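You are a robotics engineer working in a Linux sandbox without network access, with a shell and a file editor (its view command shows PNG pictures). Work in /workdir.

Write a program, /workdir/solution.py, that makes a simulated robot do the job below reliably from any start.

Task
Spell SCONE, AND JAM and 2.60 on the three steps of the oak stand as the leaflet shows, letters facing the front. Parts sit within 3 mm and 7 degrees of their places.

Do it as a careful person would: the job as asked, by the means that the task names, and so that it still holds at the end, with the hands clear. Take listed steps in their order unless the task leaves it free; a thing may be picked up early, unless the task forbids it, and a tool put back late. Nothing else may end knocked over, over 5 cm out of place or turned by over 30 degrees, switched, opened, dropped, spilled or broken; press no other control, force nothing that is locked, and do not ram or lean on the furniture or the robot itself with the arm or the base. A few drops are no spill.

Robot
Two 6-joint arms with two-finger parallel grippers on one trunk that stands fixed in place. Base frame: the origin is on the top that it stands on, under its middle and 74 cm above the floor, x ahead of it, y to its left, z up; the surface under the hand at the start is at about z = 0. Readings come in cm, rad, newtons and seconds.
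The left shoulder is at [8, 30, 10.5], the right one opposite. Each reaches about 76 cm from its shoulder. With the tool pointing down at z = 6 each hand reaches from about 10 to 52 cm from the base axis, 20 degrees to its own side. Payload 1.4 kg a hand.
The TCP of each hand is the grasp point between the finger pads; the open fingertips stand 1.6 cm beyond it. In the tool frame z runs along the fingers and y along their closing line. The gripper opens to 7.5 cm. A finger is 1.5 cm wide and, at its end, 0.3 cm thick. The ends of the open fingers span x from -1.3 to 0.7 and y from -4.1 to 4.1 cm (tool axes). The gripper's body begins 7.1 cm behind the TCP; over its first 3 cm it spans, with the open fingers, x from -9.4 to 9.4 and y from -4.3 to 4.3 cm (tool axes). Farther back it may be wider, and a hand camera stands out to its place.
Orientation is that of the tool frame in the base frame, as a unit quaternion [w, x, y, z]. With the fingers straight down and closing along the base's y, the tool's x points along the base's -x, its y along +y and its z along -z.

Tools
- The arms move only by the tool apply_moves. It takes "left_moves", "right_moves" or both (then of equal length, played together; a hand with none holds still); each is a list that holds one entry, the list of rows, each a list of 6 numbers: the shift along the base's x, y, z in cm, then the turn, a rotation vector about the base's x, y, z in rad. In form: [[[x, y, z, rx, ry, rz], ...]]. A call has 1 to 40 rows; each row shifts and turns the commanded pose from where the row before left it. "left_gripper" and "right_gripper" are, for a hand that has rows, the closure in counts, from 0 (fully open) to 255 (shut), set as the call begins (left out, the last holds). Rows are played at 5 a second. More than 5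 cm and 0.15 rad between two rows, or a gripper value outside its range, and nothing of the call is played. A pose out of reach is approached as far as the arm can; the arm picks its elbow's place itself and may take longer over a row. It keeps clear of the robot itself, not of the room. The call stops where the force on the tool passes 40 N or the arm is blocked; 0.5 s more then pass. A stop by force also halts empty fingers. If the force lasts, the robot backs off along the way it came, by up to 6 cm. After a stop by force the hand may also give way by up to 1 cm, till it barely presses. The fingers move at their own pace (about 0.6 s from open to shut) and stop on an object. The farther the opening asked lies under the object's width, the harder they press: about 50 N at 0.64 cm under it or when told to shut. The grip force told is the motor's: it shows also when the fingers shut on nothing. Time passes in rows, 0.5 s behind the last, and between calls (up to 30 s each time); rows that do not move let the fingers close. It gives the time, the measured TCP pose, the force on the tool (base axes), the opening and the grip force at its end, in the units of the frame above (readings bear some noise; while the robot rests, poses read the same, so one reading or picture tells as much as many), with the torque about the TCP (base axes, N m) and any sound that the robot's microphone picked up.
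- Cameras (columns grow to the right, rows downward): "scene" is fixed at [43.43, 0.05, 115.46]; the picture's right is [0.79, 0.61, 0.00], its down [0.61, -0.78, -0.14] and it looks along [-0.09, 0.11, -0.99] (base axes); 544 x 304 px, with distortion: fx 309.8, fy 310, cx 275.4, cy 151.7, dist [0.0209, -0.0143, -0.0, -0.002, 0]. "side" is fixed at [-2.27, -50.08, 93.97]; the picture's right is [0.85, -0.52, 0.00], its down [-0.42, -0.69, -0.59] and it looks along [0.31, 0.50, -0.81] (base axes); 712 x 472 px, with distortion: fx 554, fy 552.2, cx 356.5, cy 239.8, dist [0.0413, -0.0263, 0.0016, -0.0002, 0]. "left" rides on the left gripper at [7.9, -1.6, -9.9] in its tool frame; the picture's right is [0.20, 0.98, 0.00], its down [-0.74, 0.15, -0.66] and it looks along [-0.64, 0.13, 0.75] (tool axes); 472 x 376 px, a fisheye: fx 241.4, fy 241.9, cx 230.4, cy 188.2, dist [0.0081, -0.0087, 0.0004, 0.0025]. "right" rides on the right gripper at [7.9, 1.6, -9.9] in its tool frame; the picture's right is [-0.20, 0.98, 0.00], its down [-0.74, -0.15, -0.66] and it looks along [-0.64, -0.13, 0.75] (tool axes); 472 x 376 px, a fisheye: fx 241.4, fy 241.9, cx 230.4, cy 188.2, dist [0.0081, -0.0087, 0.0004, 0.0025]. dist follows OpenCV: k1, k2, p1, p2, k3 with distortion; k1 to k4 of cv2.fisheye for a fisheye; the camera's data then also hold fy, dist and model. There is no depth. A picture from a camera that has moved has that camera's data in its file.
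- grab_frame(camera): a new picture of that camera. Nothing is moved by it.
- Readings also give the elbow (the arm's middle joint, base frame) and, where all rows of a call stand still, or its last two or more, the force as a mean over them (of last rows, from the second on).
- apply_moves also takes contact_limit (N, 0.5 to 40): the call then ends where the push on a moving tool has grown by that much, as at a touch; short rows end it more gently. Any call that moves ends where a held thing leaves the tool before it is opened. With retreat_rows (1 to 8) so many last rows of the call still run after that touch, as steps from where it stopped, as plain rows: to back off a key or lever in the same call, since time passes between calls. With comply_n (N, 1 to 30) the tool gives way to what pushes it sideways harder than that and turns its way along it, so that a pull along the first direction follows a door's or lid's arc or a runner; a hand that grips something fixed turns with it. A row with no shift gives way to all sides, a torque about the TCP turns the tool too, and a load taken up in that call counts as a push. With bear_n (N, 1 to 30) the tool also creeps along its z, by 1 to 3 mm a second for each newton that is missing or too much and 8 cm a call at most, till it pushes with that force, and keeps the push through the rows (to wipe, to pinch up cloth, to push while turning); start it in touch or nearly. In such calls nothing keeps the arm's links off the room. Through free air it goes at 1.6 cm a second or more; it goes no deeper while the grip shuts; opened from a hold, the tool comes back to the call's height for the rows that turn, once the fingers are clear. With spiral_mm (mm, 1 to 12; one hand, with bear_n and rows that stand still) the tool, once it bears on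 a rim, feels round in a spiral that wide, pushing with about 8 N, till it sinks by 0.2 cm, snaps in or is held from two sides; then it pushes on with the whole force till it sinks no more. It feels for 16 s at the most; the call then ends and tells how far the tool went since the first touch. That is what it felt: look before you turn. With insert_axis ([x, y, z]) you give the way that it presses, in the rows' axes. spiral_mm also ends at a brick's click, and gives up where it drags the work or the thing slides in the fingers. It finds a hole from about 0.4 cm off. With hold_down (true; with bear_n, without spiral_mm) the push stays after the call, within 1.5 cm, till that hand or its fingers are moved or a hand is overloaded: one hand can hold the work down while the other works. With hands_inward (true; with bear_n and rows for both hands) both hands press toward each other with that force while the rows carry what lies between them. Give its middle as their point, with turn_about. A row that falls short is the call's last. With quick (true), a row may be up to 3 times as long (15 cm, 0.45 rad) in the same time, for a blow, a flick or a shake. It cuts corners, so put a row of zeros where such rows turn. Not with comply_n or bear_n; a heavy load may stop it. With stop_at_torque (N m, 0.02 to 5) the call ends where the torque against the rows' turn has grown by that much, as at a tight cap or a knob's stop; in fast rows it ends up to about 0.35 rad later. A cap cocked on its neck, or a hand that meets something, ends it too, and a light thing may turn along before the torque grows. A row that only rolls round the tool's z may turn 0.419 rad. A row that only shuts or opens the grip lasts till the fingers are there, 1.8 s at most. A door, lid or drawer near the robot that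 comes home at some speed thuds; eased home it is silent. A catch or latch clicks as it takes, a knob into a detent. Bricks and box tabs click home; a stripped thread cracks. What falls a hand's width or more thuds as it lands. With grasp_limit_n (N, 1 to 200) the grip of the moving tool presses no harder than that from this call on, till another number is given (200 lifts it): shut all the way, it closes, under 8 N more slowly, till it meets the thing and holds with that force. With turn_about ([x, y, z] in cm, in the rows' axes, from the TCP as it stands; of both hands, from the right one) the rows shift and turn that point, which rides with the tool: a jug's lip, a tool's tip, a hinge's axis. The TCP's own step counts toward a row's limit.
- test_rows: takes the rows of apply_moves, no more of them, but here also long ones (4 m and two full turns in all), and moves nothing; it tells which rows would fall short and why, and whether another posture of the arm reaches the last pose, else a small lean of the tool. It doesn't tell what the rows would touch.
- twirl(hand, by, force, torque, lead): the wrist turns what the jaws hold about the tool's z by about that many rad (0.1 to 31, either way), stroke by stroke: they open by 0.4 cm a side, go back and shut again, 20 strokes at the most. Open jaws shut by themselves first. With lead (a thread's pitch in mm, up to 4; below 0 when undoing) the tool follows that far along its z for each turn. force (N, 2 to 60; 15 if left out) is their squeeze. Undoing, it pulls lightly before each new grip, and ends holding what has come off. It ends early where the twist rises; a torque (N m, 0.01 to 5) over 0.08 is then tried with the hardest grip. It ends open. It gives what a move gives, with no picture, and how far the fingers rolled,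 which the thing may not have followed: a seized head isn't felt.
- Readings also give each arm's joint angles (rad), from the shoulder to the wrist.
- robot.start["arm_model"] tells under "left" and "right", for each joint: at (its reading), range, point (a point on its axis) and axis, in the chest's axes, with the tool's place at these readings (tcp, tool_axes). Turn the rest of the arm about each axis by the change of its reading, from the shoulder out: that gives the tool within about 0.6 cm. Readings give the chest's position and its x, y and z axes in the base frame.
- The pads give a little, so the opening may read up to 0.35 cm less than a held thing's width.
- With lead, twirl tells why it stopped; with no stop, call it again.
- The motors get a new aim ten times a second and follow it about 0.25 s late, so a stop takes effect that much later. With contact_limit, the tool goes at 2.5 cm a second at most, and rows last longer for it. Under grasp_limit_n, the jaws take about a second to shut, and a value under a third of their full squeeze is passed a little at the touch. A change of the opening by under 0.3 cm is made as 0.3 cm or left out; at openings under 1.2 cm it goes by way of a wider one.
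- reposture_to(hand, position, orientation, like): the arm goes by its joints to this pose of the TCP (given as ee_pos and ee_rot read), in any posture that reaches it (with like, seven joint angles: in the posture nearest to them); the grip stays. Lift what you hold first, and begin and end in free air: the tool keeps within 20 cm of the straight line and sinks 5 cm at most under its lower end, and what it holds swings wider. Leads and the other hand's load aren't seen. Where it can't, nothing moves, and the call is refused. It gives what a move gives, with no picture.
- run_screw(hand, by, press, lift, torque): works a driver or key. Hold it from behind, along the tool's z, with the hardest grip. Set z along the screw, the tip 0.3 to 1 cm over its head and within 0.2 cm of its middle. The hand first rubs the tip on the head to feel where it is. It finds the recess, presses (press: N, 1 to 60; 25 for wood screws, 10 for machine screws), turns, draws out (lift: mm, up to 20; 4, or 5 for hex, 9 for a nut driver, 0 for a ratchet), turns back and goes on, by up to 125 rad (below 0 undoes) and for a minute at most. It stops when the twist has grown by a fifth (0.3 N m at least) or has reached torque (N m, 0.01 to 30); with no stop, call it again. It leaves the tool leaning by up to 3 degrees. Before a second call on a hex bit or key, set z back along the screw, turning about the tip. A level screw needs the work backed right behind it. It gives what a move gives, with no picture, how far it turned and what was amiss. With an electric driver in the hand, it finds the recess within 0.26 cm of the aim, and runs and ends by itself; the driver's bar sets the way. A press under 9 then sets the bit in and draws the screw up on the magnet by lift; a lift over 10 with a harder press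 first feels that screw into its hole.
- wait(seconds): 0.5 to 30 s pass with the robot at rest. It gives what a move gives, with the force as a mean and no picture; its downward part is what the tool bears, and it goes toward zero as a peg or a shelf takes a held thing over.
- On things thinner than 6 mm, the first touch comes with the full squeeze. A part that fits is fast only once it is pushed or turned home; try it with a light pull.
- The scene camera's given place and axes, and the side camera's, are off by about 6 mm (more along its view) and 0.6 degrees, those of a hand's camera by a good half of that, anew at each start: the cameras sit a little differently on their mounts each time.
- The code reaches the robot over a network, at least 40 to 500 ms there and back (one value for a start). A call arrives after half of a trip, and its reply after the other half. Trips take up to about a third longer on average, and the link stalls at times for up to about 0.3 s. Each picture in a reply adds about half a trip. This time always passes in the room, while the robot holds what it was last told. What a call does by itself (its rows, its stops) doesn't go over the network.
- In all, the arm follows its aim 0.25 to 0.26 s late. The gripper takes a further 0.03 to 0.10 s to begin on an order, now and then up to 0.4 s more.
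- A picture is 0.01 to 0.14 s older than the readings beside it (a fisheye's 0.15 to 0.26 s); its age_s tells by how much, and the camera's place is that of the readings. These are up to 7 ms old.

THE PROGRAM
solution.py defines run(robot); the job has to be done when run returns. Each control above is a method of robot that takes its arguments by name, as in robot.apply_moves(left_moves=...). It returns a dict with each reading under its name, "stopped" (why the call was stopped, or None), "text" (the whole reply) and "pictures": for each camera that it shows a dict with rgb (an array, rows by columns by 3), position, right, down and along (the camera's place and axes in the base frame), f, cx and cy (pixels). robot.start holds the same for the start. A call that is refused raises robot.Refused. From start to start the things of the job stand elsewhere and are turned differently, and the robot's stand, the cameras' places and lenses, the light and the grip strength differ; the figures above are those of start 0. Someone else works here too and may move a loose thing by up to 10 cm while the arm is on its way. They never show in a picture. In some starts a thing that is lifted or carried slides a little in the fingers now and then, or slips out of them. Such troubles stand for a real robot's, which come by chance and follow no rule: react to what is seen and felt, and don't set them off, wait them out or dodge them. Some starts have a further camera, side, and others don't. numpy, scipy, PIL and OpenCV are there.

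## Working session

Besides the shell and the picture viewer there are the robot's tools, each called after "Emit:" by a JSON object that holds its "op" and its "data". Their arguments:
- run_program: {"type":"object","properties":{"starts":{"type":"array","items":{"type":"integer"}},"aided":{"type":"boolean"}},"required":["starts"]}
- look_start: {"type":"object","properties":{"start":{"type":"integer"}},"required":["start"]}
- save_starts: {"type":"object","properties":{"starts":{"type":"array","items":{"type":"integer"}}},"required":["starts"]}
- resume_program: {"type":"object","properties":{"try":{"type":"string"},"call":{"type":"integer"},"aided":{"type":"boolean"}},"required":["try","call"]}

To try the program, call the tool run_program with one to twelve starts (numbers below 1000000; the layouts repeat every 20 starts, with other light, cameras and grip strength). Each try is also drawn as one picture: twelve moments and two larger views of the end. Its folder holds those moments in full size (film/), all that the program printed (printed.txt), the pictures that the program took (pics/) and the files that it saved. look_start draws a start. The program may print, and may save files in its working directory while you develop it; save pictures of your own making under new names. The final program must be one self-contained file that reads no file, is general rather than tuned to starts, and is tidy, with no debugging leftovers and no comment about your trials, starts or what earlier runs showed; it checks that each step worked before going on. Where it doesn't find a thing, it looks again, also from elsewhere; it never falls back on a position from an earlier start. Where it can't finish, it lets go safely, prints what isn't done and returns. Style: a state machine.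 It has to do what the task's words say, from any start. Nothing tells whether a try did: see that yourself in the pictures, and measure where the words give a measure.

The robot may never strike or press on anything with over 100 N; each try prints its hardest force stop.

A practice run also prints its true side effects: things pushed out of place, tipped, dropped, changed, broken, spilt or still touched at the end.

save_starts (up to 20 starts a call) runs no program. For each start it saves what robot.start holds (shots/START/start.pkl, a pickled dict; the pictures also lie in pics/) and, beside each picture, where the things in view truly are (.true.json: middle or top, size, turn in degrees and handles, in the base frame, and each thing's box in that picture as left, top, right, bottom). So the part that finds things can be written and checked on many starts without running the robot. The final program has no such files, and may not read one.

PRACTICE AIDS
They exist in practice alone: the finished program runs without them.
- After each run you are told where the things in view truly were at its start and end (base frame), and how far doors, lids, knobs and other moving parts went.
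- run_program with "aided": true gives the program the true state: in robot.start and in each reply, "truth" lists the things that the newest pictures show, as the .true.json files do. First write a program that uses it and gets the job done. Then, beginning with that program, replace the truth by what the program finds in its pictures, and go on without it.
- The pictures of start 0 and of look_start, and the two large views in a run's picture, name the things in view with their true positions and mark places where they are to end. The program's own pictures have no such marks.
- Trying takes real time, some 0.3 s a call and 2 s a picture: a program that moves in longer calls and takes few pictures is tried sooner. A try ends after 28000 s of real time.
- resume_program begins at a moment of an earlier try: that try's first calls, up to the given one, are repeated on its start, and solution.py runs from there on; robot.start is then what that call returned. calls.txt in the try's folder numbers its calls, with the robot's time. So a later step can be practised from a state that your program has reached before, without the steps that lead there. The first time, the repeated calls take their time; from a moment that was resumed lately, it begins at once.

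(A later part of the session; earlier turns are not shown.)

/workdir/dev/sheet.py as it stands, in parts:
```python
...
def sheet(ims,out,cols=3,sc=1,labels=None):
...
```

View /workdir/v/a.png

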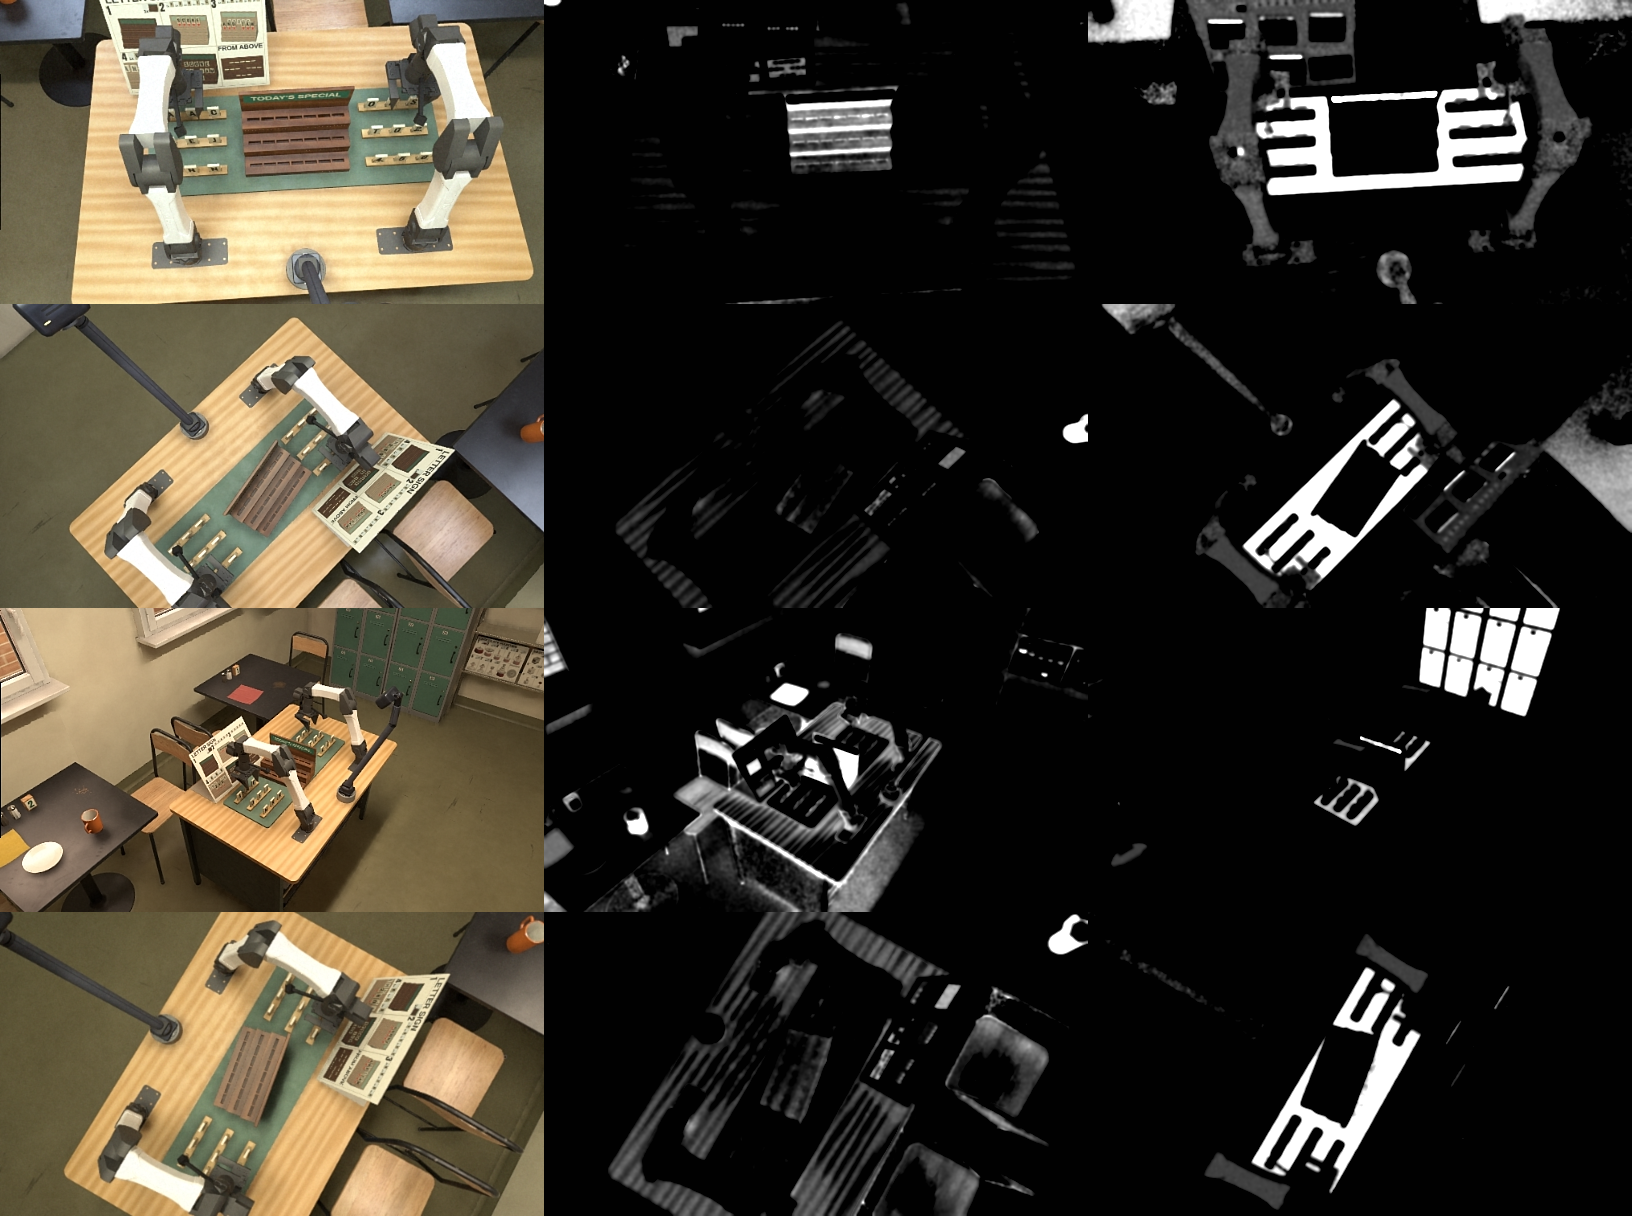

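```bash
cd /workdir; ls; ls dev src runs; cat src/a_geometry.py
```

```text
dev
ov.py
pics
runs
shots
solution.py
src
start0
v
dev:
base.py
e1.py
e2.py
e3.py
ex.py
feas.py
fit1.pkl
g1.py
g2.py
g3.py
g4.py
g5.py
kin.py
sheet.py
t_coarse.py
t_col.py
truth.py
vis0.py

runs:
002_start8
003_start1
004_start1
005_start1

src:
a_geometry.py
b_shapes.py
c_vision.py
"""Spell SCONE / AND JAM / 2.60 on the oak letter stand.

The stand, the tile board and the tiles are found by fitting wire models of them to the edges in
the pictures. Every look through a hand's camera also calibrates that arm. A tile is taken by its
faces, carried along a planned path, lined up over its slot by sight and eased in. A tile that no
arm can bring over in one go changes hands in a spare slot. `Job` is the state machine.

Lengths are in cm and angles in rad; a pose is a 4 x 4 matrix.
"""
import base64
import itertools
import zlib
from collections import namedtuple

import cv2
import numpy as np
from scipy.optimize import linear_sum_assignment
from scipy.spatial.transform import Rotation

DEGREE = np.pi / 180
RANDOM = np.random.default_rng(0)


# ---------------------------------------------------------------------------------------- poses

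def shift(x=0.0, y=0.0, z=0.0):
    pose = np.eye(4)
    pose[:3, 3] = x, y, z
    return pose


def twist(vector):
    """The pose (or poses) of a rotation vector followed by a shift."""
    vector = np.asarray(vector, float)
    pose = np.zeros(vector.shape[:-1] + (4, 4))
    pose[..., :3, :3] = Rotation.from_rotvec(vector[..., :3]).as_matrix()
    pose[..., :3, 3] = vector[..., 3:]
    pose[..., 3, 3] = 1
    return pose


def untwist(pose):
    return np.r_[Rotation.from_matrix(pose[:3, :3]).as_rotvec(), pose[:3, 3]]


def turn(axis, angle):
    """The turn (or turns) about the x, y or z axis."""
    return twist(np.multiply.outer(angle, np.eye(6)["xyz".index(axis)]))


def planar(x, y, yaw, z=0.0):
    return shift(x, y, z) @ turn("z", yaw)


def heading(pose):
    return np.arctan2(pose[1, 0], pose[0, 0])


def inverse(pose):
    return np.linalg.inv(pose)


def apply(pose, points):
    return np.asarray(points, float) @ np.swapaxes(pose[..., :3, :3], -1, -2) + (
        pose[:3, 3] if pose.ndim == 2 else pose[:, None, :3, 3])


def step_between(start, end):
    """The row of apply_moves that leads from one pose to the other."""
    return np.r_[end[:3, 3] - start[:3, 3], untwist(end @ inverse(start))[:3]]


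def unit(vectors):
    return vectors / (np.linalg.norm(vectors, axis=-1, keepdims=True) + 1e-12)


def slopes(function, x, step=1e-4):
    """A function's value at x and its Jacobian."""
    value = function(x)
    return value, np.stack([(function(x + step * e) - value) / step for e in np.eye(len(x))], -1)


# ----------------------------------------------------------------------------------- kinematics

UPPER_ARM, FOREARM, WRIST, FOREARM_BEND = 26.4, 25.23, 7.4, 1.8109
WRIST_TO_TCP = np.array([4.4, 0.0, 16.63])
JOINT_MIN = np.array([-2.58, -1.536, 0.035, -1.536, 0.035, -2.059])
JOINT_MAX = np.array([3.02, 2.059, 3.054, 1.536, 3.107, 2.059])
JOINT_LEVER = np.array([50.0, 45.0, 40.0, 28.0, 21.0, 13.0])
DOWN = np.diag([-1.0, 1.0, -1.0, 1.0])


def arm_foot(side):
    return np.array([6.0, 30.0 * side, 10.5])


def forward(side, joints):
    """The tool's pose, and the places of shoulder, elbow and both wrist joints."""
    q = np.moveaxis(np.asarray(joints, float), -1, 0)
    swing, bend, pitch = -side * q[0], FOREARM_BEND - q[1] - q[2], q[1] + q[2] + q[3] - np.pi
    out = np.cumsum([2.0 + 0 * swing, UPPER_ARM * np.sin(q[1]), FOREARM * np.cos(bend),
                     -WRIST * np.sin(pitch)], 0)
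    up = np.cumsum([0 * swing, UPPER_ARM * np.cos(q[1]), FOREARM * np.sin(bend),
                    -WRIST * np.cos(pitch)], 0)
    chain = np.stack([out * np.cos(swing), out * np.sin(swing), up], -1) + arm_foot(side)
    tool = (turn("z", swing) @ turn("y", pitch) @ turn("x", side * (q[4] - np.pi / 2))
            @ turn("z", side * q[5]) @ DOWN)
    tool[..., :3, 3] = chain[3] + tool[..., :3, :3] @ WRIST_TO_TCP
    return tool, chain


def backward(side, tool):
    """The joint angles of a tool pose (or poses); NaN where it is out of reach."""
    wrist = tool[..., :3, 3] - tool[..., :3, :3] @ WRIST_TO_TCP - arm_foot(side)
    swing = np.arctan2(wrist[..., 1], wrist[..., 0])
    m = turn("z", -swing) @ tool @ DOWN
    pitch = np.arctan2(m[..., 0, 2], m[..., 2, 2])
    out = np.hypot(wrist[..., 0], wrist[..., 1]) - 2.0 + WRIST * np.sin(pitch)
    up = wrist[..., 2] + WRIST * np.cos(pitch)
    span, rise = np.hypot(out, up), np.arctan2(up, out)
    with np.errstate(invalid="ignore"):
        upper = np.arccos((UPPER_ARM ** 2 + span ** 2 - FOREARM ** 2) / (2 * UPPER_ARM * span))
        lower = np.arccos((FOREARM ** 2 + span ** 2 - UPPER_ARM ** 2) / (2 * FOREARM * span))
    shoulder = np.pi / 2 - rise - upper
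    elbow = FOREARM_BEND - shoulder - rise + lower
    return np.stack([-side * swing, shoulder, elbow, pitch + np.pi - shoulder - elbow,
                     np.pi / 2 - side * np.arcsin(np.clip(m[..., 1, 2], -1, 1)),
                     side * np.arctan2(m[..., 1, 0], m[..., 1, 1])], -1)


def joint_room(joints):
    """How far the nearest joint is from its stop."""
    return np.nan_to_num(np.minimum(joints - JOINT_MIN, JOINT_MAX - joints).min(-1), nan=-1.0)
```

```bash
cd /workdir; cat src/b_shapes.py; cat src/c_vision.py
```

```text
# --------------------------------------------------------------------------------------- shapes

class Boxes:
    """Solid boxes, each given by two corners, that lie square in one frame."""

    def __init__(self, corners, frame=np.eye(4), grow=0.0):
        corners = np.array(corners, float).reshape(-1, 2, 3)
        self.low, self.high = corners.min(1) - grow, corners.max(1) + grow
        self.into_frame = inverse(frame)

    def distance(self, points, horizon=8.0):
        """Each point's distance from the boxes (below zero inside), exact up to the horizon."""
        points = apply(self.into_frame, points)
        result = np.full(len(points), horizon)
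        near = ((points > self.low.min(0) - horizon) & (points < self.high.max(0) + horizon)).all(1)
        gaps = np.maximum(self.low - points[near, None], points[near, None] - self.high)
        result[near] = (np.linalg.norm(np.maximum(gaps, 0), axis=2)
                        + np.minimum(gaps.max(2), 0)).min(1)
        return result

    def hide(self, points, eye, skin=0.03):
        """Which of the points the boxes hide from the eye."""
        points = apply(self.into_frame, points)[:, None]
        way = apply(self.into_frame, eye) - points + 1e-9
        first, second = (self.low + skin - points) / way, (self.high - skin - points) / way
        enter, leave = np.minimum(first, second).max(2), np.maximum(first, second).min(2)
        return ((enter < leave) & (leave > 0) & (enter < 1)).any(1)


def in_sight(points, eye, solids):
    hidden = np.zeros(len(points), bool)
    for solid in solids:
        hidden[~hidden] = solid.hide(points[~hidden], eye)
    return ~hidden


# A wire model is an array of edge samples; each holds a point, the edge's direction and, where
# it is known, the direction of the edge's darker side.

def line(start, end, spacing=0.8, dark=(0, 0, 0), trim=0.15):
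    start, way = np.array(start, float), np.subtract(end, start).astype(float)
    length = np.linalg.norm(way) - 2 * trim
    count = max(1, round(length / spacing))
    along = trim + length * (np.arange(count) + 0.5) / count
    return np.array([[start + a * unit(way), unit(way), dark] for a in along])


def box_wire(low, high, spacing=0.8):
    corners = itertools.product(*zip(low, high))
    return np.vstack([line(a, b, spacing) for a, b in itertools.combinations(corners, 2)
                      if np.count_nonzero(np.subtract(a, b)) == 1])


def moved(wire, pose):
    wire = wire @ pose[:3, :3].T
    wire[:, 0] += pose[:3, 3]
    return wire


# A tile's frame lies in the middle of its foot: x along the line of text, y to its back, z up.
TILE_WIDTH, TILE_THICKNESS, TILE_HEIGHT = 3.2, 0.84, 5.6
TILE_BOX = np.array([[-TILE_WIDTH / 2, -TILE_THICKNESS / 2, 0],
                     [TILE_WIDTH / 2, TILE_THICKNESS / 2, TILE_HEIGHT]])
TILE_WIRE = box_wire(*TILE_BOX, spacing=0.5)
TILE_POINTS = np.array(list(itertools.product(*TILE_BOX.T[:2], np.linspace(0, TILE_HEIGHT, 5))))

# The frames of stand and board lie in the middle of their feet, with the same axes as a tile's.
SLOT_LENGTH, SLOT_WIDTH, SLOT_DEPTH, SLOT_PITCH = 3.35, 0.92, 1.2, 3.8
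STAND_HALF, STAND_BACK = 14.5, 8.3
STEPS = [(-8.3, 2.6), (-3.1, 6.4), (2.1, 10.2), (7.3, 19.6)]    # front and top; last: back board
STAND_BOXES = [[(-STAND_HALF, y, 0), (STAND_HALF, STAND_BACK, z)] for y, z in STEPS]
MAT = np.array([42.0, 15.0, 1.0])
RACKS = [(x, y) for x in (-29.0, 29.0) for y in (8.5, 0.0, -8.5)]
RACK_BOXES = [[(x - 9.5, y - 1.3, MAT[2]), (x + 9.5, y + 1.3, MAT[2] + SLOT_DEPTH)]
              for x, y in RACKS]
FOOT_HEIGHT = {"board": 0.0, "stand": MAT[2]}

Slot = namedtuple("Slot", "owner x y z")    # the middle of its floor, in the owner's frame
STEP_SLOTS = [[Slot("stand", k * SLOT_PITCH, y + 2.6, z - SLOT_DEPTH) for k in range(-3, 4)]
              for y, z in STEPS[:3]]
RACK_SLOTS = [Slot("board", x + k * 6.2, y, MAT[2]) for x, y in RACKS for k in (-1, 0, 1)]

# The leaflet's lines in its order, from the top step down; the tile "2" bears the point as well.
LINES = [" SCONE ", "AND JAM", "  260  "]
GOALS = {slot: glyph for text, slots in zip(LINES, STEP_SLOTS[::-1])
         for glyph, slot in zip(text, slots) if glyph != " "}


def stand_wire():
    lines = []
    for _, x, y, z in itertools.chain(*STEP_SLOTS):
        a, b, z = SLOT_LENGTH / 2, SLOT_WIDTH / 2, z + SLOT_DEPTH
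        for s in (-1, 1):
            lines.append(line((x - a, y + s * b, z), (x + a, y + s * b, z), 0.8, (0, -s, 0)))
            lines.append(line((x + s * a, y - b, z), (x + s * a, y + b, z), 0.25, (-s, 0, 0), 0.2))
    outline, level = [], 0.0
    for y, z in STEPS:
        outline += [(y, level), (y, z)]
        level = z
    outline += [(STAND_BACK, level), (STAND_BACK, 0.0)]
    for before, corner in zip(np.roll(outline, 1, 0), outline):
        lines.append(line((-STAND_HALF, *corner), (STAND_HALF, *corner), 1.2))
        lines += [line((x, *before), (x, *corner)) for x in (-STAND_HALF, STAND_HALF)]
    sign = [(x, STEPS[3][0], z) for x, z in
            [(-13.5, 15.12), (13.5, 15.12), (13.5, 19.15), (-13.5, 19.15)]]
    return np.vstack(lines + [line(a, b, 1.0) for a, b in zip(np.roll(sign, 1, 0), sign)])


def board_wire():
    x, y, z = MAT
    rim = [line((2 - x, s * y, z), (x - 2, s * y, z), 1.5) for s in (-1, 1)]
    rim += [line((s * x, 2 - y, z), (s * x, y - 2, z), 1.5) for s in (-1, 1)]
    return np.vstack(rim + [box_wire(*box) for box in RACK_BOXES])


WIRES = {"stand": stand_wire(), "board": board_wire()}
SOLIDS = {"stand": STAND_BOXES, "board": RACK_BOXES}

# A finger in tool axes: at each z, the x of its slanting back edge and its thickness.
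FINGER = np.array([(1.55, -0.42, 0.28), (0.5, -1.38, 0.48), (-1.1, -2.54, 0.76),
                   (-2.0, -3.19, 1.12), (-3.5, -4.3, 1.75), (-4.9, -9.4, 2.34), (-6.3, -9.4, 2.34)])
FINGER_FRONT, FULL_GAP = 0.6, 7.5
PAD = np.array([0.0, 0.0, 1.1])     # the middle of the fingertips' pads


def finger_sections(spacing):
    zs = np.arange(FINGER[0, 0], FINGER[-1, 0], -spacing)
    return zip(zs, *(np.interp(-zs, -FINGER[:, 0], FINGER[:, k]) for k in (1, 2)))


def finger_wire(gap):
    lines = []
    for s in (-1, 1):
        outer = [(FINGER_FRONT, s * (gap / 2 + t), z) for z, _, t in FINGER[:6]]
        back = [(x, s * gap / 2, z) for z, x, _ in FINGER[:5]]
        lines += [line(a, b, 0.25, (0, -s, 0), 0.05) for a, b in itertools.pairwise(outer)]
        lines += [line(a, b, 0.35, (1, 0, 0), 0.05) for a, b in itertools.pairwise(back)]
        tip = [(FINGER_FRONT, s * (gap / 2 + t), FINGER[0, 0]) for t in (-0.03, 0.12)]
        lines.append(line(*tip, 0.04, (0, 0, -1), 0.0))
    return np.vstack(lines)


def hand_boxes(gap):
    """What the hand hides from its own camera."""
    boxes = [[(back, s * gap / 2, z), (FINGER_FRONT, s * (gap / 2 + thickness), z + 0.7)]
             for z, back, thickness in list(finger_sections(0.7))[1:] for s in (-1, 1)]
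    return boxes + [[(-9.4, -4.3 - gap / 3, -14.0), (0.8, 4.3 + gap / 3, -6.1)]]


def hand_points(side, gap):
    """Points on the skin of the fingers, the gripper, its motor and its camera, in tool axes."""
    points = []
    for z, back, thickness in finger_sections(0.45):
        for s in (-1, 1):
            points += [(x, s * (gap / 2 + thickness), z)
                       for x in np.linspace(back, FINGER_FRONT, 2 + int(-back / 2.5))]
            points += [(x, s * gap / 2, z) for x in (back, FINGER_FRONT) if z > -2]
    points += [(x, y * half, z) for half, z in ((3.7, -6.3), (4.3, -7.1), (4.3, -8.6))
               for x in np.linspace(-9.4, 0.8, 5) for y in np.linspace(-1, 1, 7)]
    points += [(-4.4 + 3.3 * np.cos(a), 3.3 * np.sin(a), z)
               for z in (-10.5, -13.0) for a in np.arange(8) * np.pi / 4]
    camera = [(7.3, -10.9), (8.7, -9.5), (10.1, -10.9), (8.7, -12.3), (5.0, -11.0), (2.5, -11.3)]
    return np.array(points + [(x, y - 1.8 * side, z) for x, z in camera for y in (-1.1, 0, 1.1)])


# --------------------------------------------------------------------------------------- vision

class Fit(namedtuple("Fit", "motion support count")):
    """The motion that lays a wire on a picture's edges, and how many samples then lie on one."""

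    @property
    def share(self):
        return self.support / max(self.count, 1)


class Picture:
    def __init__(self, data):
        self.lens = data
        self.fisheye = data.get("model") == "fisheye"
        self.focal = np.array([data["f"], data.get("fy", data["f"])])
        self.centre = np.array([data["cx"], data["cy"]])
        self.dist = np.r_[data.get("dist", []), np.zeros(5)]
        self.pose = shift(*data["position"])
        axes = np.stack([data["right"], data["down"], data["along"]], 1)
        self.pose[:3, :3] = Rotation.from_matrix(axes).as_matrix()
        self.image = cv2.GaussianBlur(np.asarray(data["rgb"], np.float32), (0, 0), 0.6)

    @property
    def eye(self):
        return self.pose[:3, 3]

    def pixels(self, points):
        x, y, z = np.moveaxis(apply(inverse(self.pose), points), -1, 0)
        k = self.dist
        if self.fisheye:
            r = np.hypot(x, y) + 1e-12
            angle = np.arctan2(r, z)
            scale = angle / r * np.polyval([k[3], k[2], k[1], k[0], 1], np.minimum(angle, 1.5) ** 2)
            u, v = x * scale, y * scale
        else:
            x, y = x / np.maximum(z, 1e-3), y / np.maximum(z, 1e-3)
            r2 = np.minimum(x * x + y * y, 2.0)
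            scale = np.polyval([k[4], k[1], k[0], 1], r2)
            u = x * scale + 2 * k[2] * x * y + k[3] * (r2 + 2 * x * x)
            v = y * scale + 2 * k[3] * x * y + k[2] * (r2 + 2 * y * y)
        return np.stack([u, v], -1) * self.focal + self.centre

    def shows(self, pixels):
        size = np.array(self.image.shape[1::-1])
        inside = ((pixels > 3) & (pixels < size - 4)).all(-1)
        if self.fisheye:
            inside &= np.linalg.norm((pixels - self.centre) / self.focal, axis=-1) < 1.0
        return inside

    def sample(self, pixels, layer=None):
        """The image (or a layer of its size) at a table of pixels."""
        pixels = np.clip(pixels, -1e4, 1e4).astype(np.float32)
        return cv2.remap(self.image if layer is None else layer, pixels[..., 0], pixels[..., 1],
                         cv2.INTER_CUBIC, borderMode=cv2.BORDER_REPLICATE)

    def visible(self, wire, solids):
        wire = wire[self.shows(self.pixels(wire[:, 0]))]
        return wire[in_sight(wire[:, 0], self.eye, solids)]

    def find_edges(self, wire, reach):
        """For each sample: its pixel, its normal, the way to the best edge and that edge's weight."""
        at = self.pixels(wire[:, 0])
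        along = unit(self.pixels(wire[:, 0] + 0.02 * wire[:, 1]) - at)
        normal = along[:, ::-1] * (-1, 1)
        dark = np.sign(((self.pixels(wire[:, 0] + 0.02 * wire[:, 2]) - at) * normal).sum(1))
        dark = (dark * wire[:, 2].any(1))[:, None]
        ways = np.arange(-reach - 1, reach + 1.01, 0.5)
        across = at[:, None] + ways[:, None] * normal[:, None]
        profile = sum(self.sample(across + s * along[:, None]) for s in (-1.5, 0, 1.5)) / 3
        change = profile[:, 2:] - profile[:, :-2]
        slope = np.where(dark, -dark * change.sum(2) / 3 ** 0.5, np.linalg.norm(change, axis=2))
        before, here, after = slope[:, :-2], slope[:, 1:-1], slope[:, 2:]
        ways = ways[2:-2]
        contrast = here / (profile[:, 2:-2].mean(2) + 40) * ((here >= before) & (here > after))
        merit = np.minimum(contrast, 0.25) * np.exp(-(ways / reach) ** 2)
        best = np.arange(len(at)), merit.argmax(1)
        bend = np.minimum(before[best] - 2 * here[best] + after[best], -1e-6)
        way = ways[best[1]] + np.clip(0.25 * (before[best] - after[best]) / bend, -0.5, 0.5)
        return at, normal, way, np.clip((contrast[best] - 0.04) / 0.12, 0, 1) * self.shows(at)

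    def fit(self, wire, frame, spread, reaches, start=np.zeros(6)):
        """Move the wire onto the edges by a twist in `frame`, expected to be of size `spread`."""
        local, x = moved(wire, inverse(frame)), np.array(start, float)
        prior = np.diag(0.4 / np.square(spread))
        for reach in reaches:
            _, normal, way, weight = self.find_edges(moved(local, frame @ twist(x)), reach)
            _, jacobian = slopes(
                lambda v: (self.pixels(apply(frame @ twist(v), local[:, 0])) * normal).sum(1), x)
            step = np.zeros(6)
            for _ in range(4):
                trust = weight / (1 + ((way - jacobian @ step) / (0.3 * reach)) ** 2) ** 1.5
                step = np.linalg.solve(jacobian.T @ (jacobian * trust[:, None]) + prior,
                                       jacobian.T @ (trust * way) - prior @ x)
            x += step
        support = weight @ np.exp(-0.5 * ((way - jacobian @ step) / 0.7) ** 2)
        return x, support - 0.25 * np.sum(np.square(x / spread))

    def match(self, wire, frame, spread, tries=1, reach=6):
        """The best fit of the wire from several first guesses."""
        if len(wire) < 8:
            return Fit(np.eye(4), 0.0, 0)
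        spread = np.asarray(spread, float)
        sparse = wire[::1 + len(wire) // 450]
        narrowing = np.round(np.geomspace(reach, 2, 5) * 2) / 2
        guesses = [np.zeros(6)] + list(RANDOM.normal(size=(tries - 1, 6)) * spread)
        x, _ = max((self.fit(sparse, frame, spread, narrowing, guess) for guess in guesses),
                   key=lambda result: result[1])
        x, support = self.fit(wire, frame, spread, (2, 1.5, 1.5), x)
        return Fit(frame @ twist(x) @ inverse(frame), support, len(wire))

    def colour_layer(self, name):
        """From -1 to 1: how much each pixel looks like the oak stand or like the green board."""
        red, green, blue = np.moveaxis(cv2.GaussianBlur(self.image, (0, 0), 1.0) + 4, -1, 0)
        redness = (red - green) / (red + green)
        if name == "board":
            return np.clip((-0.015 - redness) / 0.03, -1, 1)
        dark = np.clip((1.9 * np.median(green) + 30 - green - blue / 2) / 40, -1, 1)
        return np.minimum(np.clip((redness - 0.14) / 0.05, -1, 1), dark)


def colour_probes(name):
    """Points on a thing (weight above zero) and around it (below zero), in its own frame."""
    half = np.array([STAND_HALF, STAND_BACK]) if name == "stand" else MAT[:2]
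    grid = np.array(list(itertools.product(np.linspace(-1, 1, 13), np.linspace(-1, 1, 7))))
    inner, outer = grid * (half - 1.2), grid[np.abs(grid).max(1) == 1] * (half + 2.2)
    if name == "board":
        on = np.c_[inner, np.full(len(inner), MAT[2])]
    else:
        on = np.c_[inner, [max(z for front, z in STEPS if front < y) for y in inner[:, 1]]]
        on = np.vstack([on] + [[(x, y, z) for x in np.linspace(-13, 13, 7)] for y, z in
                               [(STEPS[3][0], 13), (STAND_BACK, 4), (STAND_BACK, 11),
                                (STAND_BACK, 18)]])
    points = np.vstack([on, np.c_[outer, np.zeros(len(outer))]])
    return points, np.r_[np.full(len(on), 1 / len(on)), np.full(len(outer), -0.6 / len(outer))]


def colour_guesses(pictures, name, count):
    """The poses on the table that best match a thing's colours."""
    points, weights = colour_probes(name)
    places = np.array(list(itertools.product(np.arange(15, 56, 1.5), np.arange(-27, 28, 1.5),
                                             [FOOT_HEIGHT[name]])))
    yaws = np.arange(-180, 180, 7.5) if name == "stand" else np.arange(-126, -53, 3.0)
    scores = np.zeros((len(yaws), len(places)))
    for picture in pictures:
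        layer = picture.colour_layer(name)
        for row, yaw in zip(scores, yaws * DEGREE):
            middle = planar(35, 0, yaw, FOOT_HEIGHT[name])
            seen = in_sight(apply(middle, points), picture.eye, [Boxes(SOLIDS[name], middle)])
            pixels = picture.pixels(places[:, None] + apply(turn("z", yaw), points[seen]))
            row += (picture.sample(pixels, layer) * picture.shows(pixels)) @ weights[seen]
    best = np.argsort(-scores.max(1))[:count]
    return [planar(*places[scores[k].argmax(), :2], yaws[k] * DEGREE, FOOT_HEIGHT[name])
            for k in best]


def locate(pictures, name, others=()):
    """The pose of the stand or the board in pictures from afar, and the share of edges found."""
    spread = (0.006, 0.006, 0.06, 1.2, 1.2, 0.3)

    def refine(pose, tries):
        fits = []
        for picture in pictures:
            wire = picture.visible(moved(WIRES[name], pose), [Boxes(SOLIDS[name], pose), *others])
            fits.append(picture.match(wire, pose, spread, tries, reach=4))
        best = max(fits, key=lambda fit: fit.support).motion @ pose
        share = sum(fit.support for fit in fits) / (100 + sum(fit.count for fit in fits))
        return planar(*best[:2, 3], heading(best), FOOT_HEIGHT[name]), share

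    guesses = colour_guesses(pictures, name, 10 if name == "stand" else 3)
    if name == "stand":
        guesses += [pose @ turn("z", np.pi) for pose in guesses[:2]]
    found = sorted((refine(pose, 3) for pose in guesses), key=lambda result: -result[1])
    return max((refine(pose, 6) for pose, _ in found[:3]), key=lambda result: result[1])
```

```bash
cd /workdir; cat dev/t_coarse.py dev/truth.py dev/sheet.py dev/ex.py; cat dev/base.py
```

```text
import sys,time,pickle; sys.path.insert(0,'dev')
from truth import layout
exec(''.join(open(f'src/{f}.py').read() for f in ['a_geometry','b_shapes','c_vision']))
for s in eval(sys.argv[1]):
    st=pickle.load(open(f'shots/{s}/start.pkl','rb')); S,B=layout(s%20); o=f'{s:2d}'; t=time.time()
    for cams in (['scene'],['scene','side']):
        pics=[Picture(st['pictures'][c]) for c in cams]; oth=[]
        for name,T in (('stand',S),('board',B)):
            P,sh=locate(pics,name,oth); e=untwist(inverse(T)@P); oth=[Boxes(STAND_BOXES,P)]
            d=np.hypot(e[3],e[4]); o+=f' | {name[0]} {d:.1f} {np.degrees(e[2]):5.1f} {sh:.2f}'+('!!' if d>2.5 or abs(e[2])>.06 else '  ')
    print(o,f'{time.time()-t:.0f}s',flush=True)
import json,glob,numpy as np
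from base import *
def layout(s):
    th={}
    for f in glob.glob(f'shots/{s}/pics/*.true.json'):
        for t in json.load(open(f))['things']: th[(t['name'],tuple(t['centre']))]=t
    st=[t for t in th.values() if 'stand' in t['name']][0]
    g=lambda n:np.array([t['centre'] for t in th.values() if t['name']==n][0])
    c,j,m,six,two=g('letter c tile'),g('letter j tile'),g('letter m tile'),g('figure six tile'),g('figure two tile')
    d=six-m; yaw=np.arctan2(d[1],d[0]); R=rz(yaw); o=(m+six)/2+R@[0,8.5,0]; o[2]=0
    return pose(rz(np.radians(st['yaw'])),[*st['centre'][:2],1]),pose(R,o)
import sys,pickle,cv2,numpy as np
def sheet(ims,out,cols=3,sc=1,labels=None):
    ims=[cv2.resize(i,None,fx=sc,fy=sc,interpolation=cv2.INTER_CUBIC) if sc!=1 else i.copy() for i in ims]
    h=max(i.shape[0] for i in ims); w=max(i.shape[1] for i in ims)
    S=np.zeros((h*((len(ims)+cols-1)//cols),w*cols,3),np.uint8)
    for k,i in enumerate(ims):
        i=np.ascontiguousarray(i)
        if labels: cv2.putText(i,str(labels[k]),(4,16),0,.55,(255,255,0),1 if len(str(labels[k]))>6 else 2)
        S[k//cols*h:k//cols*h+i.shape[0],k%cols*w:k%cols*w+i.shape[1]]=i
    cv2.imwrite(out,S[...,::-1])
if __name__=='__main__':
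    L=pickle.load(open(sys.argv[1]+'/log.pkl','rb')); idx=eval(sys.argv[2])
    sheet([L[i]['pic']['rgb'] for i in idx],'v/a.png',int(sys.argv[3]),float(sys.argv[4]),[f"{i} {L[i]['tag']}" for i in idx])
import time
LOG=[]
class Bot:
    def __init__(s,robot):
        s.robot=robot; s.r=robot.start; s.cmd={h:tcp(s.r,h) for h in SIDE}
    def rows(s,h,rows,**kw):
        t=time.time()
        for i in range(0,len(rows),40):
            s.r=s.robot.apply_moves(**{h+'_moves':[rows[i:i+40]]},**kw)
        for w in rows:
            s.cmd[h]=pose(rv(w[3:])@s.cmd[h][:3,:3],s.cmd[h][:3,3]+w[:3])
        m=tcp(s.r,h)
        print(h,'t',s.r['clock'],'real %.1f'%(time.time()-t),'err',np.round(m[:3,3]-s.cmd[h][:3,3],2),np.round(np.degrees(Rot.from_matrix(m[:3,:3]@s.cmd[h][:3,:3].T).as_rotvec()),2),'F',s.r[h+'_force'],'gap',s.r[h+'_finger_gap'],s.r['stopped'],list(s.r.get('pictures',{})))
    def go(s,h,T,**kw):
        if margin(ik(h,T))<0: print('!! unreachable',np.round(ik(h,T),2))
        s.rows(h,rows_between(s.cmd[h],T),**kw)
    def snap(s,cam,tag=''):
        t=time.time()
        r=s.robot.grab_frame(camera=cam); p=dict(r['pictures'][cam])
        LOG.append(dict(tag=tag,cam=cam,pic=p,r={k:v for k,v in s.r.items() if k not in('pictures',)},g={k:v for k,v in r.items() if k!='pictures'}))
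        print('snap',len(LOG)-1,cam,tag,'real %.1f'%(time.time()-t))
        return p
def P(x,y,z,yaw=0,tilt=0,lean=0):
    return pose(rz(np.radians(yaw))@ry(-np.radians(tilt))@rx(np.radians(lean))@DOWN,[x,y,z])
def run(robot):
    b=Bot(robot)
    try: body(b)
    finally: pickle.dump(LOG,open('log.pkl','wb'))
import numpy as np, pickle, cv2
from scipy.spatial.transform import Rotation as Rot
SIDE={'left':1,'right':-1}
DOWN=np.diag([-1.,1,-1])
L1,L2,L3=26.4,25.23,7.4
TOOL=np.array([4.4,0,16.63])
LO=np.array([-2.58,-1.536,0.035,-1.536,0.035,-2.059]); HI=np.array([3.02,2.059,3.054,1.536,3.107,2.059])
def rv(v): return Rot.from_rotvec(v).as_matrix()
def rx(a): return rv([a,0,0])
def ry(a): return rv([0,a,0])
def rz(a): return rv([0,0,a])
def pose(R,p):
    T=np.eye(4); T[:3,:3]=R; T[:3,3]=p; return T
def inv(T):
    return pose(T[:3,:3].T,-T[:3,:3].T@T[:3,3])
def ik(h,T):
    s=SIDE[h]; T=np.asarray(T); R=T[...,:3,:3]; W=T[...,:3,3]-R@TOOL-np.array([6,30*s,10.5])
    psi=np.arctan2(W[...,1],W[...,0]); c,n=np.cos(psi)[...,None],np.sin(psi)[...,None]
    N=R@DOWN; M0=c*N[...,0,:]+n*N[...,1,:]; M1=-n*N[...,0,:]+c*N[...,1,:]; M2=N[...,2,:]
    a=np.arctan2(M0[...,2],M2[...,2]); b=-np.arcsin(np.clip(M1[...,2],-1,1)); g=np.arctan2(M1[...,0],M1[...,1])
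    r=np.hypot(W[...,0],W[...,1])-2+L3*np.sin(a); z=W[...,2]+L3*np.cos(a)
    d=np.hypot(r,z); ca=(L1**2+d**2-L2**2)/(2*L1*d); cb=(L2**2+d**2-L1**2)/(2*L2*d)
    bad=np.abs(ca)>1
    e=np.arctan2(z,r); q1=np.pi/2-e-np.arccos(np.clip(ca,-1,1)); q3=1.8109-q1-e+np.arccos(np.clip(cb,-1,1))
    q=np.stack([-s*psi,q1,q3,a+np.pi-q1-q3,s*b+np.pi/2,s*g],-1)
    return np.where(bad[...,None],np.nan,q)
def margin(q): return np.nan_to_num(np.minimum(q-LO,HI-q).min(-1),nan=-9)
def fk(h,q):
    s=SIDE[h]; a=q[1]+q[2]+q[3]-np.pi; Z=rz(-s*q[0]); e=1.8109-q[1]-q[2]
    W=np.array([2+L1*np.sin(q[1])+L2*np.cos(e)-L3*np.sin(a),0,L1*np.cos(q[1])+L2*np.sin(e)-L3*np.cos(a)])
    R=Z@ry(a)@rx(s*(q[4]-np.pi/2))@rz(s*q[5])@DOWN
    return pose(R,np.array([6,30*s,10.5])+Z@W+R@TOOL)
def tcp(r,h):
    w,x,y,z=r[h+'_ee_rot']; return pose(Rot.from_quat([x,y,z,w]).as_matrix(),r[h+'_ee_pos'])
def joints(r,h): return np.delete(np.array(r[h+'_joint angles']),2)
def campose(p):
    R=np.stack([p['right'],p['down'],p['along']],1); u,_,v=np.linalg.svd(R); return pose(u@v,p['position'])
def project(p,X):
    X=np.asarray(X,float); d=p['dist']
    if p['model']=='fisheye':
        r=np.hypot(X[...,0],X[...,1])+1e-12; t=np.arctan2(r,X[...,2]); t2=t*t
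        k=t*(1+t2*(d[0]+t2*(d[1]+t2*(d[2]+t2*d[3]))))/r; x=X[...,0]*k; y=X[...,1]*k
    else:
        a=X[...,0]/X[...,2]; b=X[...,1]/X[...,2]; r2=np.minimum(a*a+b*b,2.); k=1+r2*(d[0]+r2*(d[1]+r2*d[4]))
        x=a*k+2*d[2]*a*b+d[3]*(r2+2*a*a); y=b*k+d[2]*(r2+2*b*b)+2*d[3]*a*b
    return np.stack([p['f']*x+p['cx'],p['fy']*y+p['cy']],-1)
def unproject(p,uv):
    uv=np.asarray(uv,float); x=(uv[...,0]-p['cx'])/p['f']; y=(uv[...,1]-p['cy'])/p['fy']; d=p['dist']
    if p['model']=='fisheye':
        r=np.hypot(x,y)+1e-12; t=r.copy()
        for _ in range(6): t2=t*t; t=r/(1+t2*(d[0]+t2*(d[1]+t2*(d[2]+t2*d[3]))))
        return np.stack([x/r*np.sin(t),y/r*np.sin(t),np.cos(t)],-1)
    a,b=x.copy(),y.copy()
    for _ in range(8):
        r2=a*a+b*b; k=1+r2*(d[0]+r2*(d[1]+r2*d[4]))
        a,b=(x-2*d[2]*a*b-d[3]*(r2+2*a*a))/k,(y-d[2]*(r2+2*b*b)-2*d[3]*a*b)/k
    v=np.stack([a,b,np.ones_like(a)],-1); return v/np.linalg.norm(v,axis=-1,keepdims=True)
def xf(T,X): return np.asarray(X)@T[:3,:3].T+T[:3,3]
def rows_between(A,B,step=4.5,turn=0.14):
    d=B[:3,3]-A[:3,3]; w=Rot.from_matrix(B[:3,:3]@A[:3,:3].T).as_rotvec()
    n=max(1,int(np.ceil(max(np.linalg.norm(d)/step,np.linalg.norm(w)/turn))))
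    return [list(map(float,np.r_[d,w]/n))]*n
```

```bash
cd /workdir; cat > dev/show.py <<'E'
import sys,pickle; sys.path.insert(0,'dev')
from sheet import sheet
ims=[];lab=[]
for s in eval(sys.argv[1]):
    st=pickle.load(open(f'shots/{s}/start.pkl','rb'))
    for c in sys.argv[2].split(','): ims.append(st['pictures'][c]['rgb']); lab.append(f'{s}')
sheet(ims,'v/a.png',int(sys.argv[3]),float(sys.argv[4]),lab)
E
python3 dev/show.py "range(0,12)" scene 3 1; python3 -c "
import pickle
st=pickle.load(open('/workdir/shots/1/start.pkl','rb')); print([k for k in st]); print({k:v for k,v in st['pictures']['left'].items() if k!='rgb'})
import json,glob
print(open(glob.glob('/workdir/shots/1/pics/*scene.true.json')[0]).read()[:1500])"
```

```text
['stopped', 'text', 'clock', 'left_ee_pos', 'left_ee_rot', 'left_force', 'left_moment', 'left_finger_gap', 'left_grasp_force', 'left_joint angles', 'left_elbow', 'right_ee_pos', 'right_ee_rot', 'right_force', 'right_moment', 'right_finger_gap', 'right_grasp_force', 'right_joint angles', 'right_elbow', 'chest position', 'chest axes', 'pictures', 'arm_model']
{'position': array([31.91, 28.1 , 23.11]), 'right': array([-0.2029,  0.9792, -0.0029]), 'down': array([0.7382, 0.1549, 0.6566]), 'along': array([ 0.6433,  0.1312, -0.7543]), 'f': 241.4, 'cx': 230.4, 'cy': 188.2, 'fy': 241.9, 'dist': array([ 0.0081, -0.0087,  0.0004,  0.0025]), 'model': 'fisheye', 'age_s': 0.173}
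{"time_s": 0.0, "things": [{"name": "oak letter stand", "centre": [34.0, 0.0, 10.8], "size": [29.0, 16.6, 19.6], "yaw": -90.0, "tilt": 0, "foot_top_z": [1.0, 20.6], "box": [238, 86, 355, 177]}, {"name": "letter a tile", "centre": [45.0, 35.2, 3.8], "size": [3.2, 0.9, 5.6], "yaw": -90.0, "tilt": 0, "foot_top_z": [1.0, 6.6], "box": [168, 108, 176, 118]}, {"name": "letter a tile", "centre": [45.0, 29.0, 3.8], "size": [3.2, 0.9, 5.6], "yaw": -90.0, "tilt": 0, "foot_top_z": [1.0, 6.6], "box": [185, 108, 197, 117]}, {"name": "letter c tile", "centre": [45.0, 22.8, 3.8], "size": [3.2, 0.9, 5.6], "yaw": -90.0, "tilt": 0, "foot_top_z": [1.0, 6.6], "box": [207, 106, 221, 116]}, {"name": "letter d tile", "centre": [36.5, 35.2, 3.8], "size": [3.2, 0.9, 5.6], "yaw": -90.0, "tilt": 0, "foot_top_z": [1.0, 6.6]}, {"name": "letter e tile", "centre": [36.5, 29.0, 3.8], "size": [3.2, 0.9, 5.6], "yaw": -90.0, "tilt": 0, "foot_top_z": [1.0, 6.6], "box": [185, 136, 199, 144]}, {"name": "letter j tile", "centre": [36.5, 22.8, 3.8], "size": [3.2, 0.9, 5.6], "yaw": -90.0, "tilt": 0, "foot_top_z": [1.0, 6.6], "box": [207, 134, 221, 144]}, {"name": "letter m tile", "centre": [28.0, 35.2, 3.8], "size": [3.2, 0.9, 5.6], "yaw": -90.0, "tilt": 0, "foot_top_z": [1.0, 6.6]}, {"name": "letter n tile", "centre": [28.0, 29.0, 3.8], "size": [3.2, 0.9, 5.6], "yaw": -90.0, "tilt": 0, "foot_top_z": [1.0, 6.6], "box": [184, 165, 199, 173]}, {"name": "letter n tile", "centre": [28.0, 22.8, 3.8], "size": [3.2, 0.9, 5.
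```

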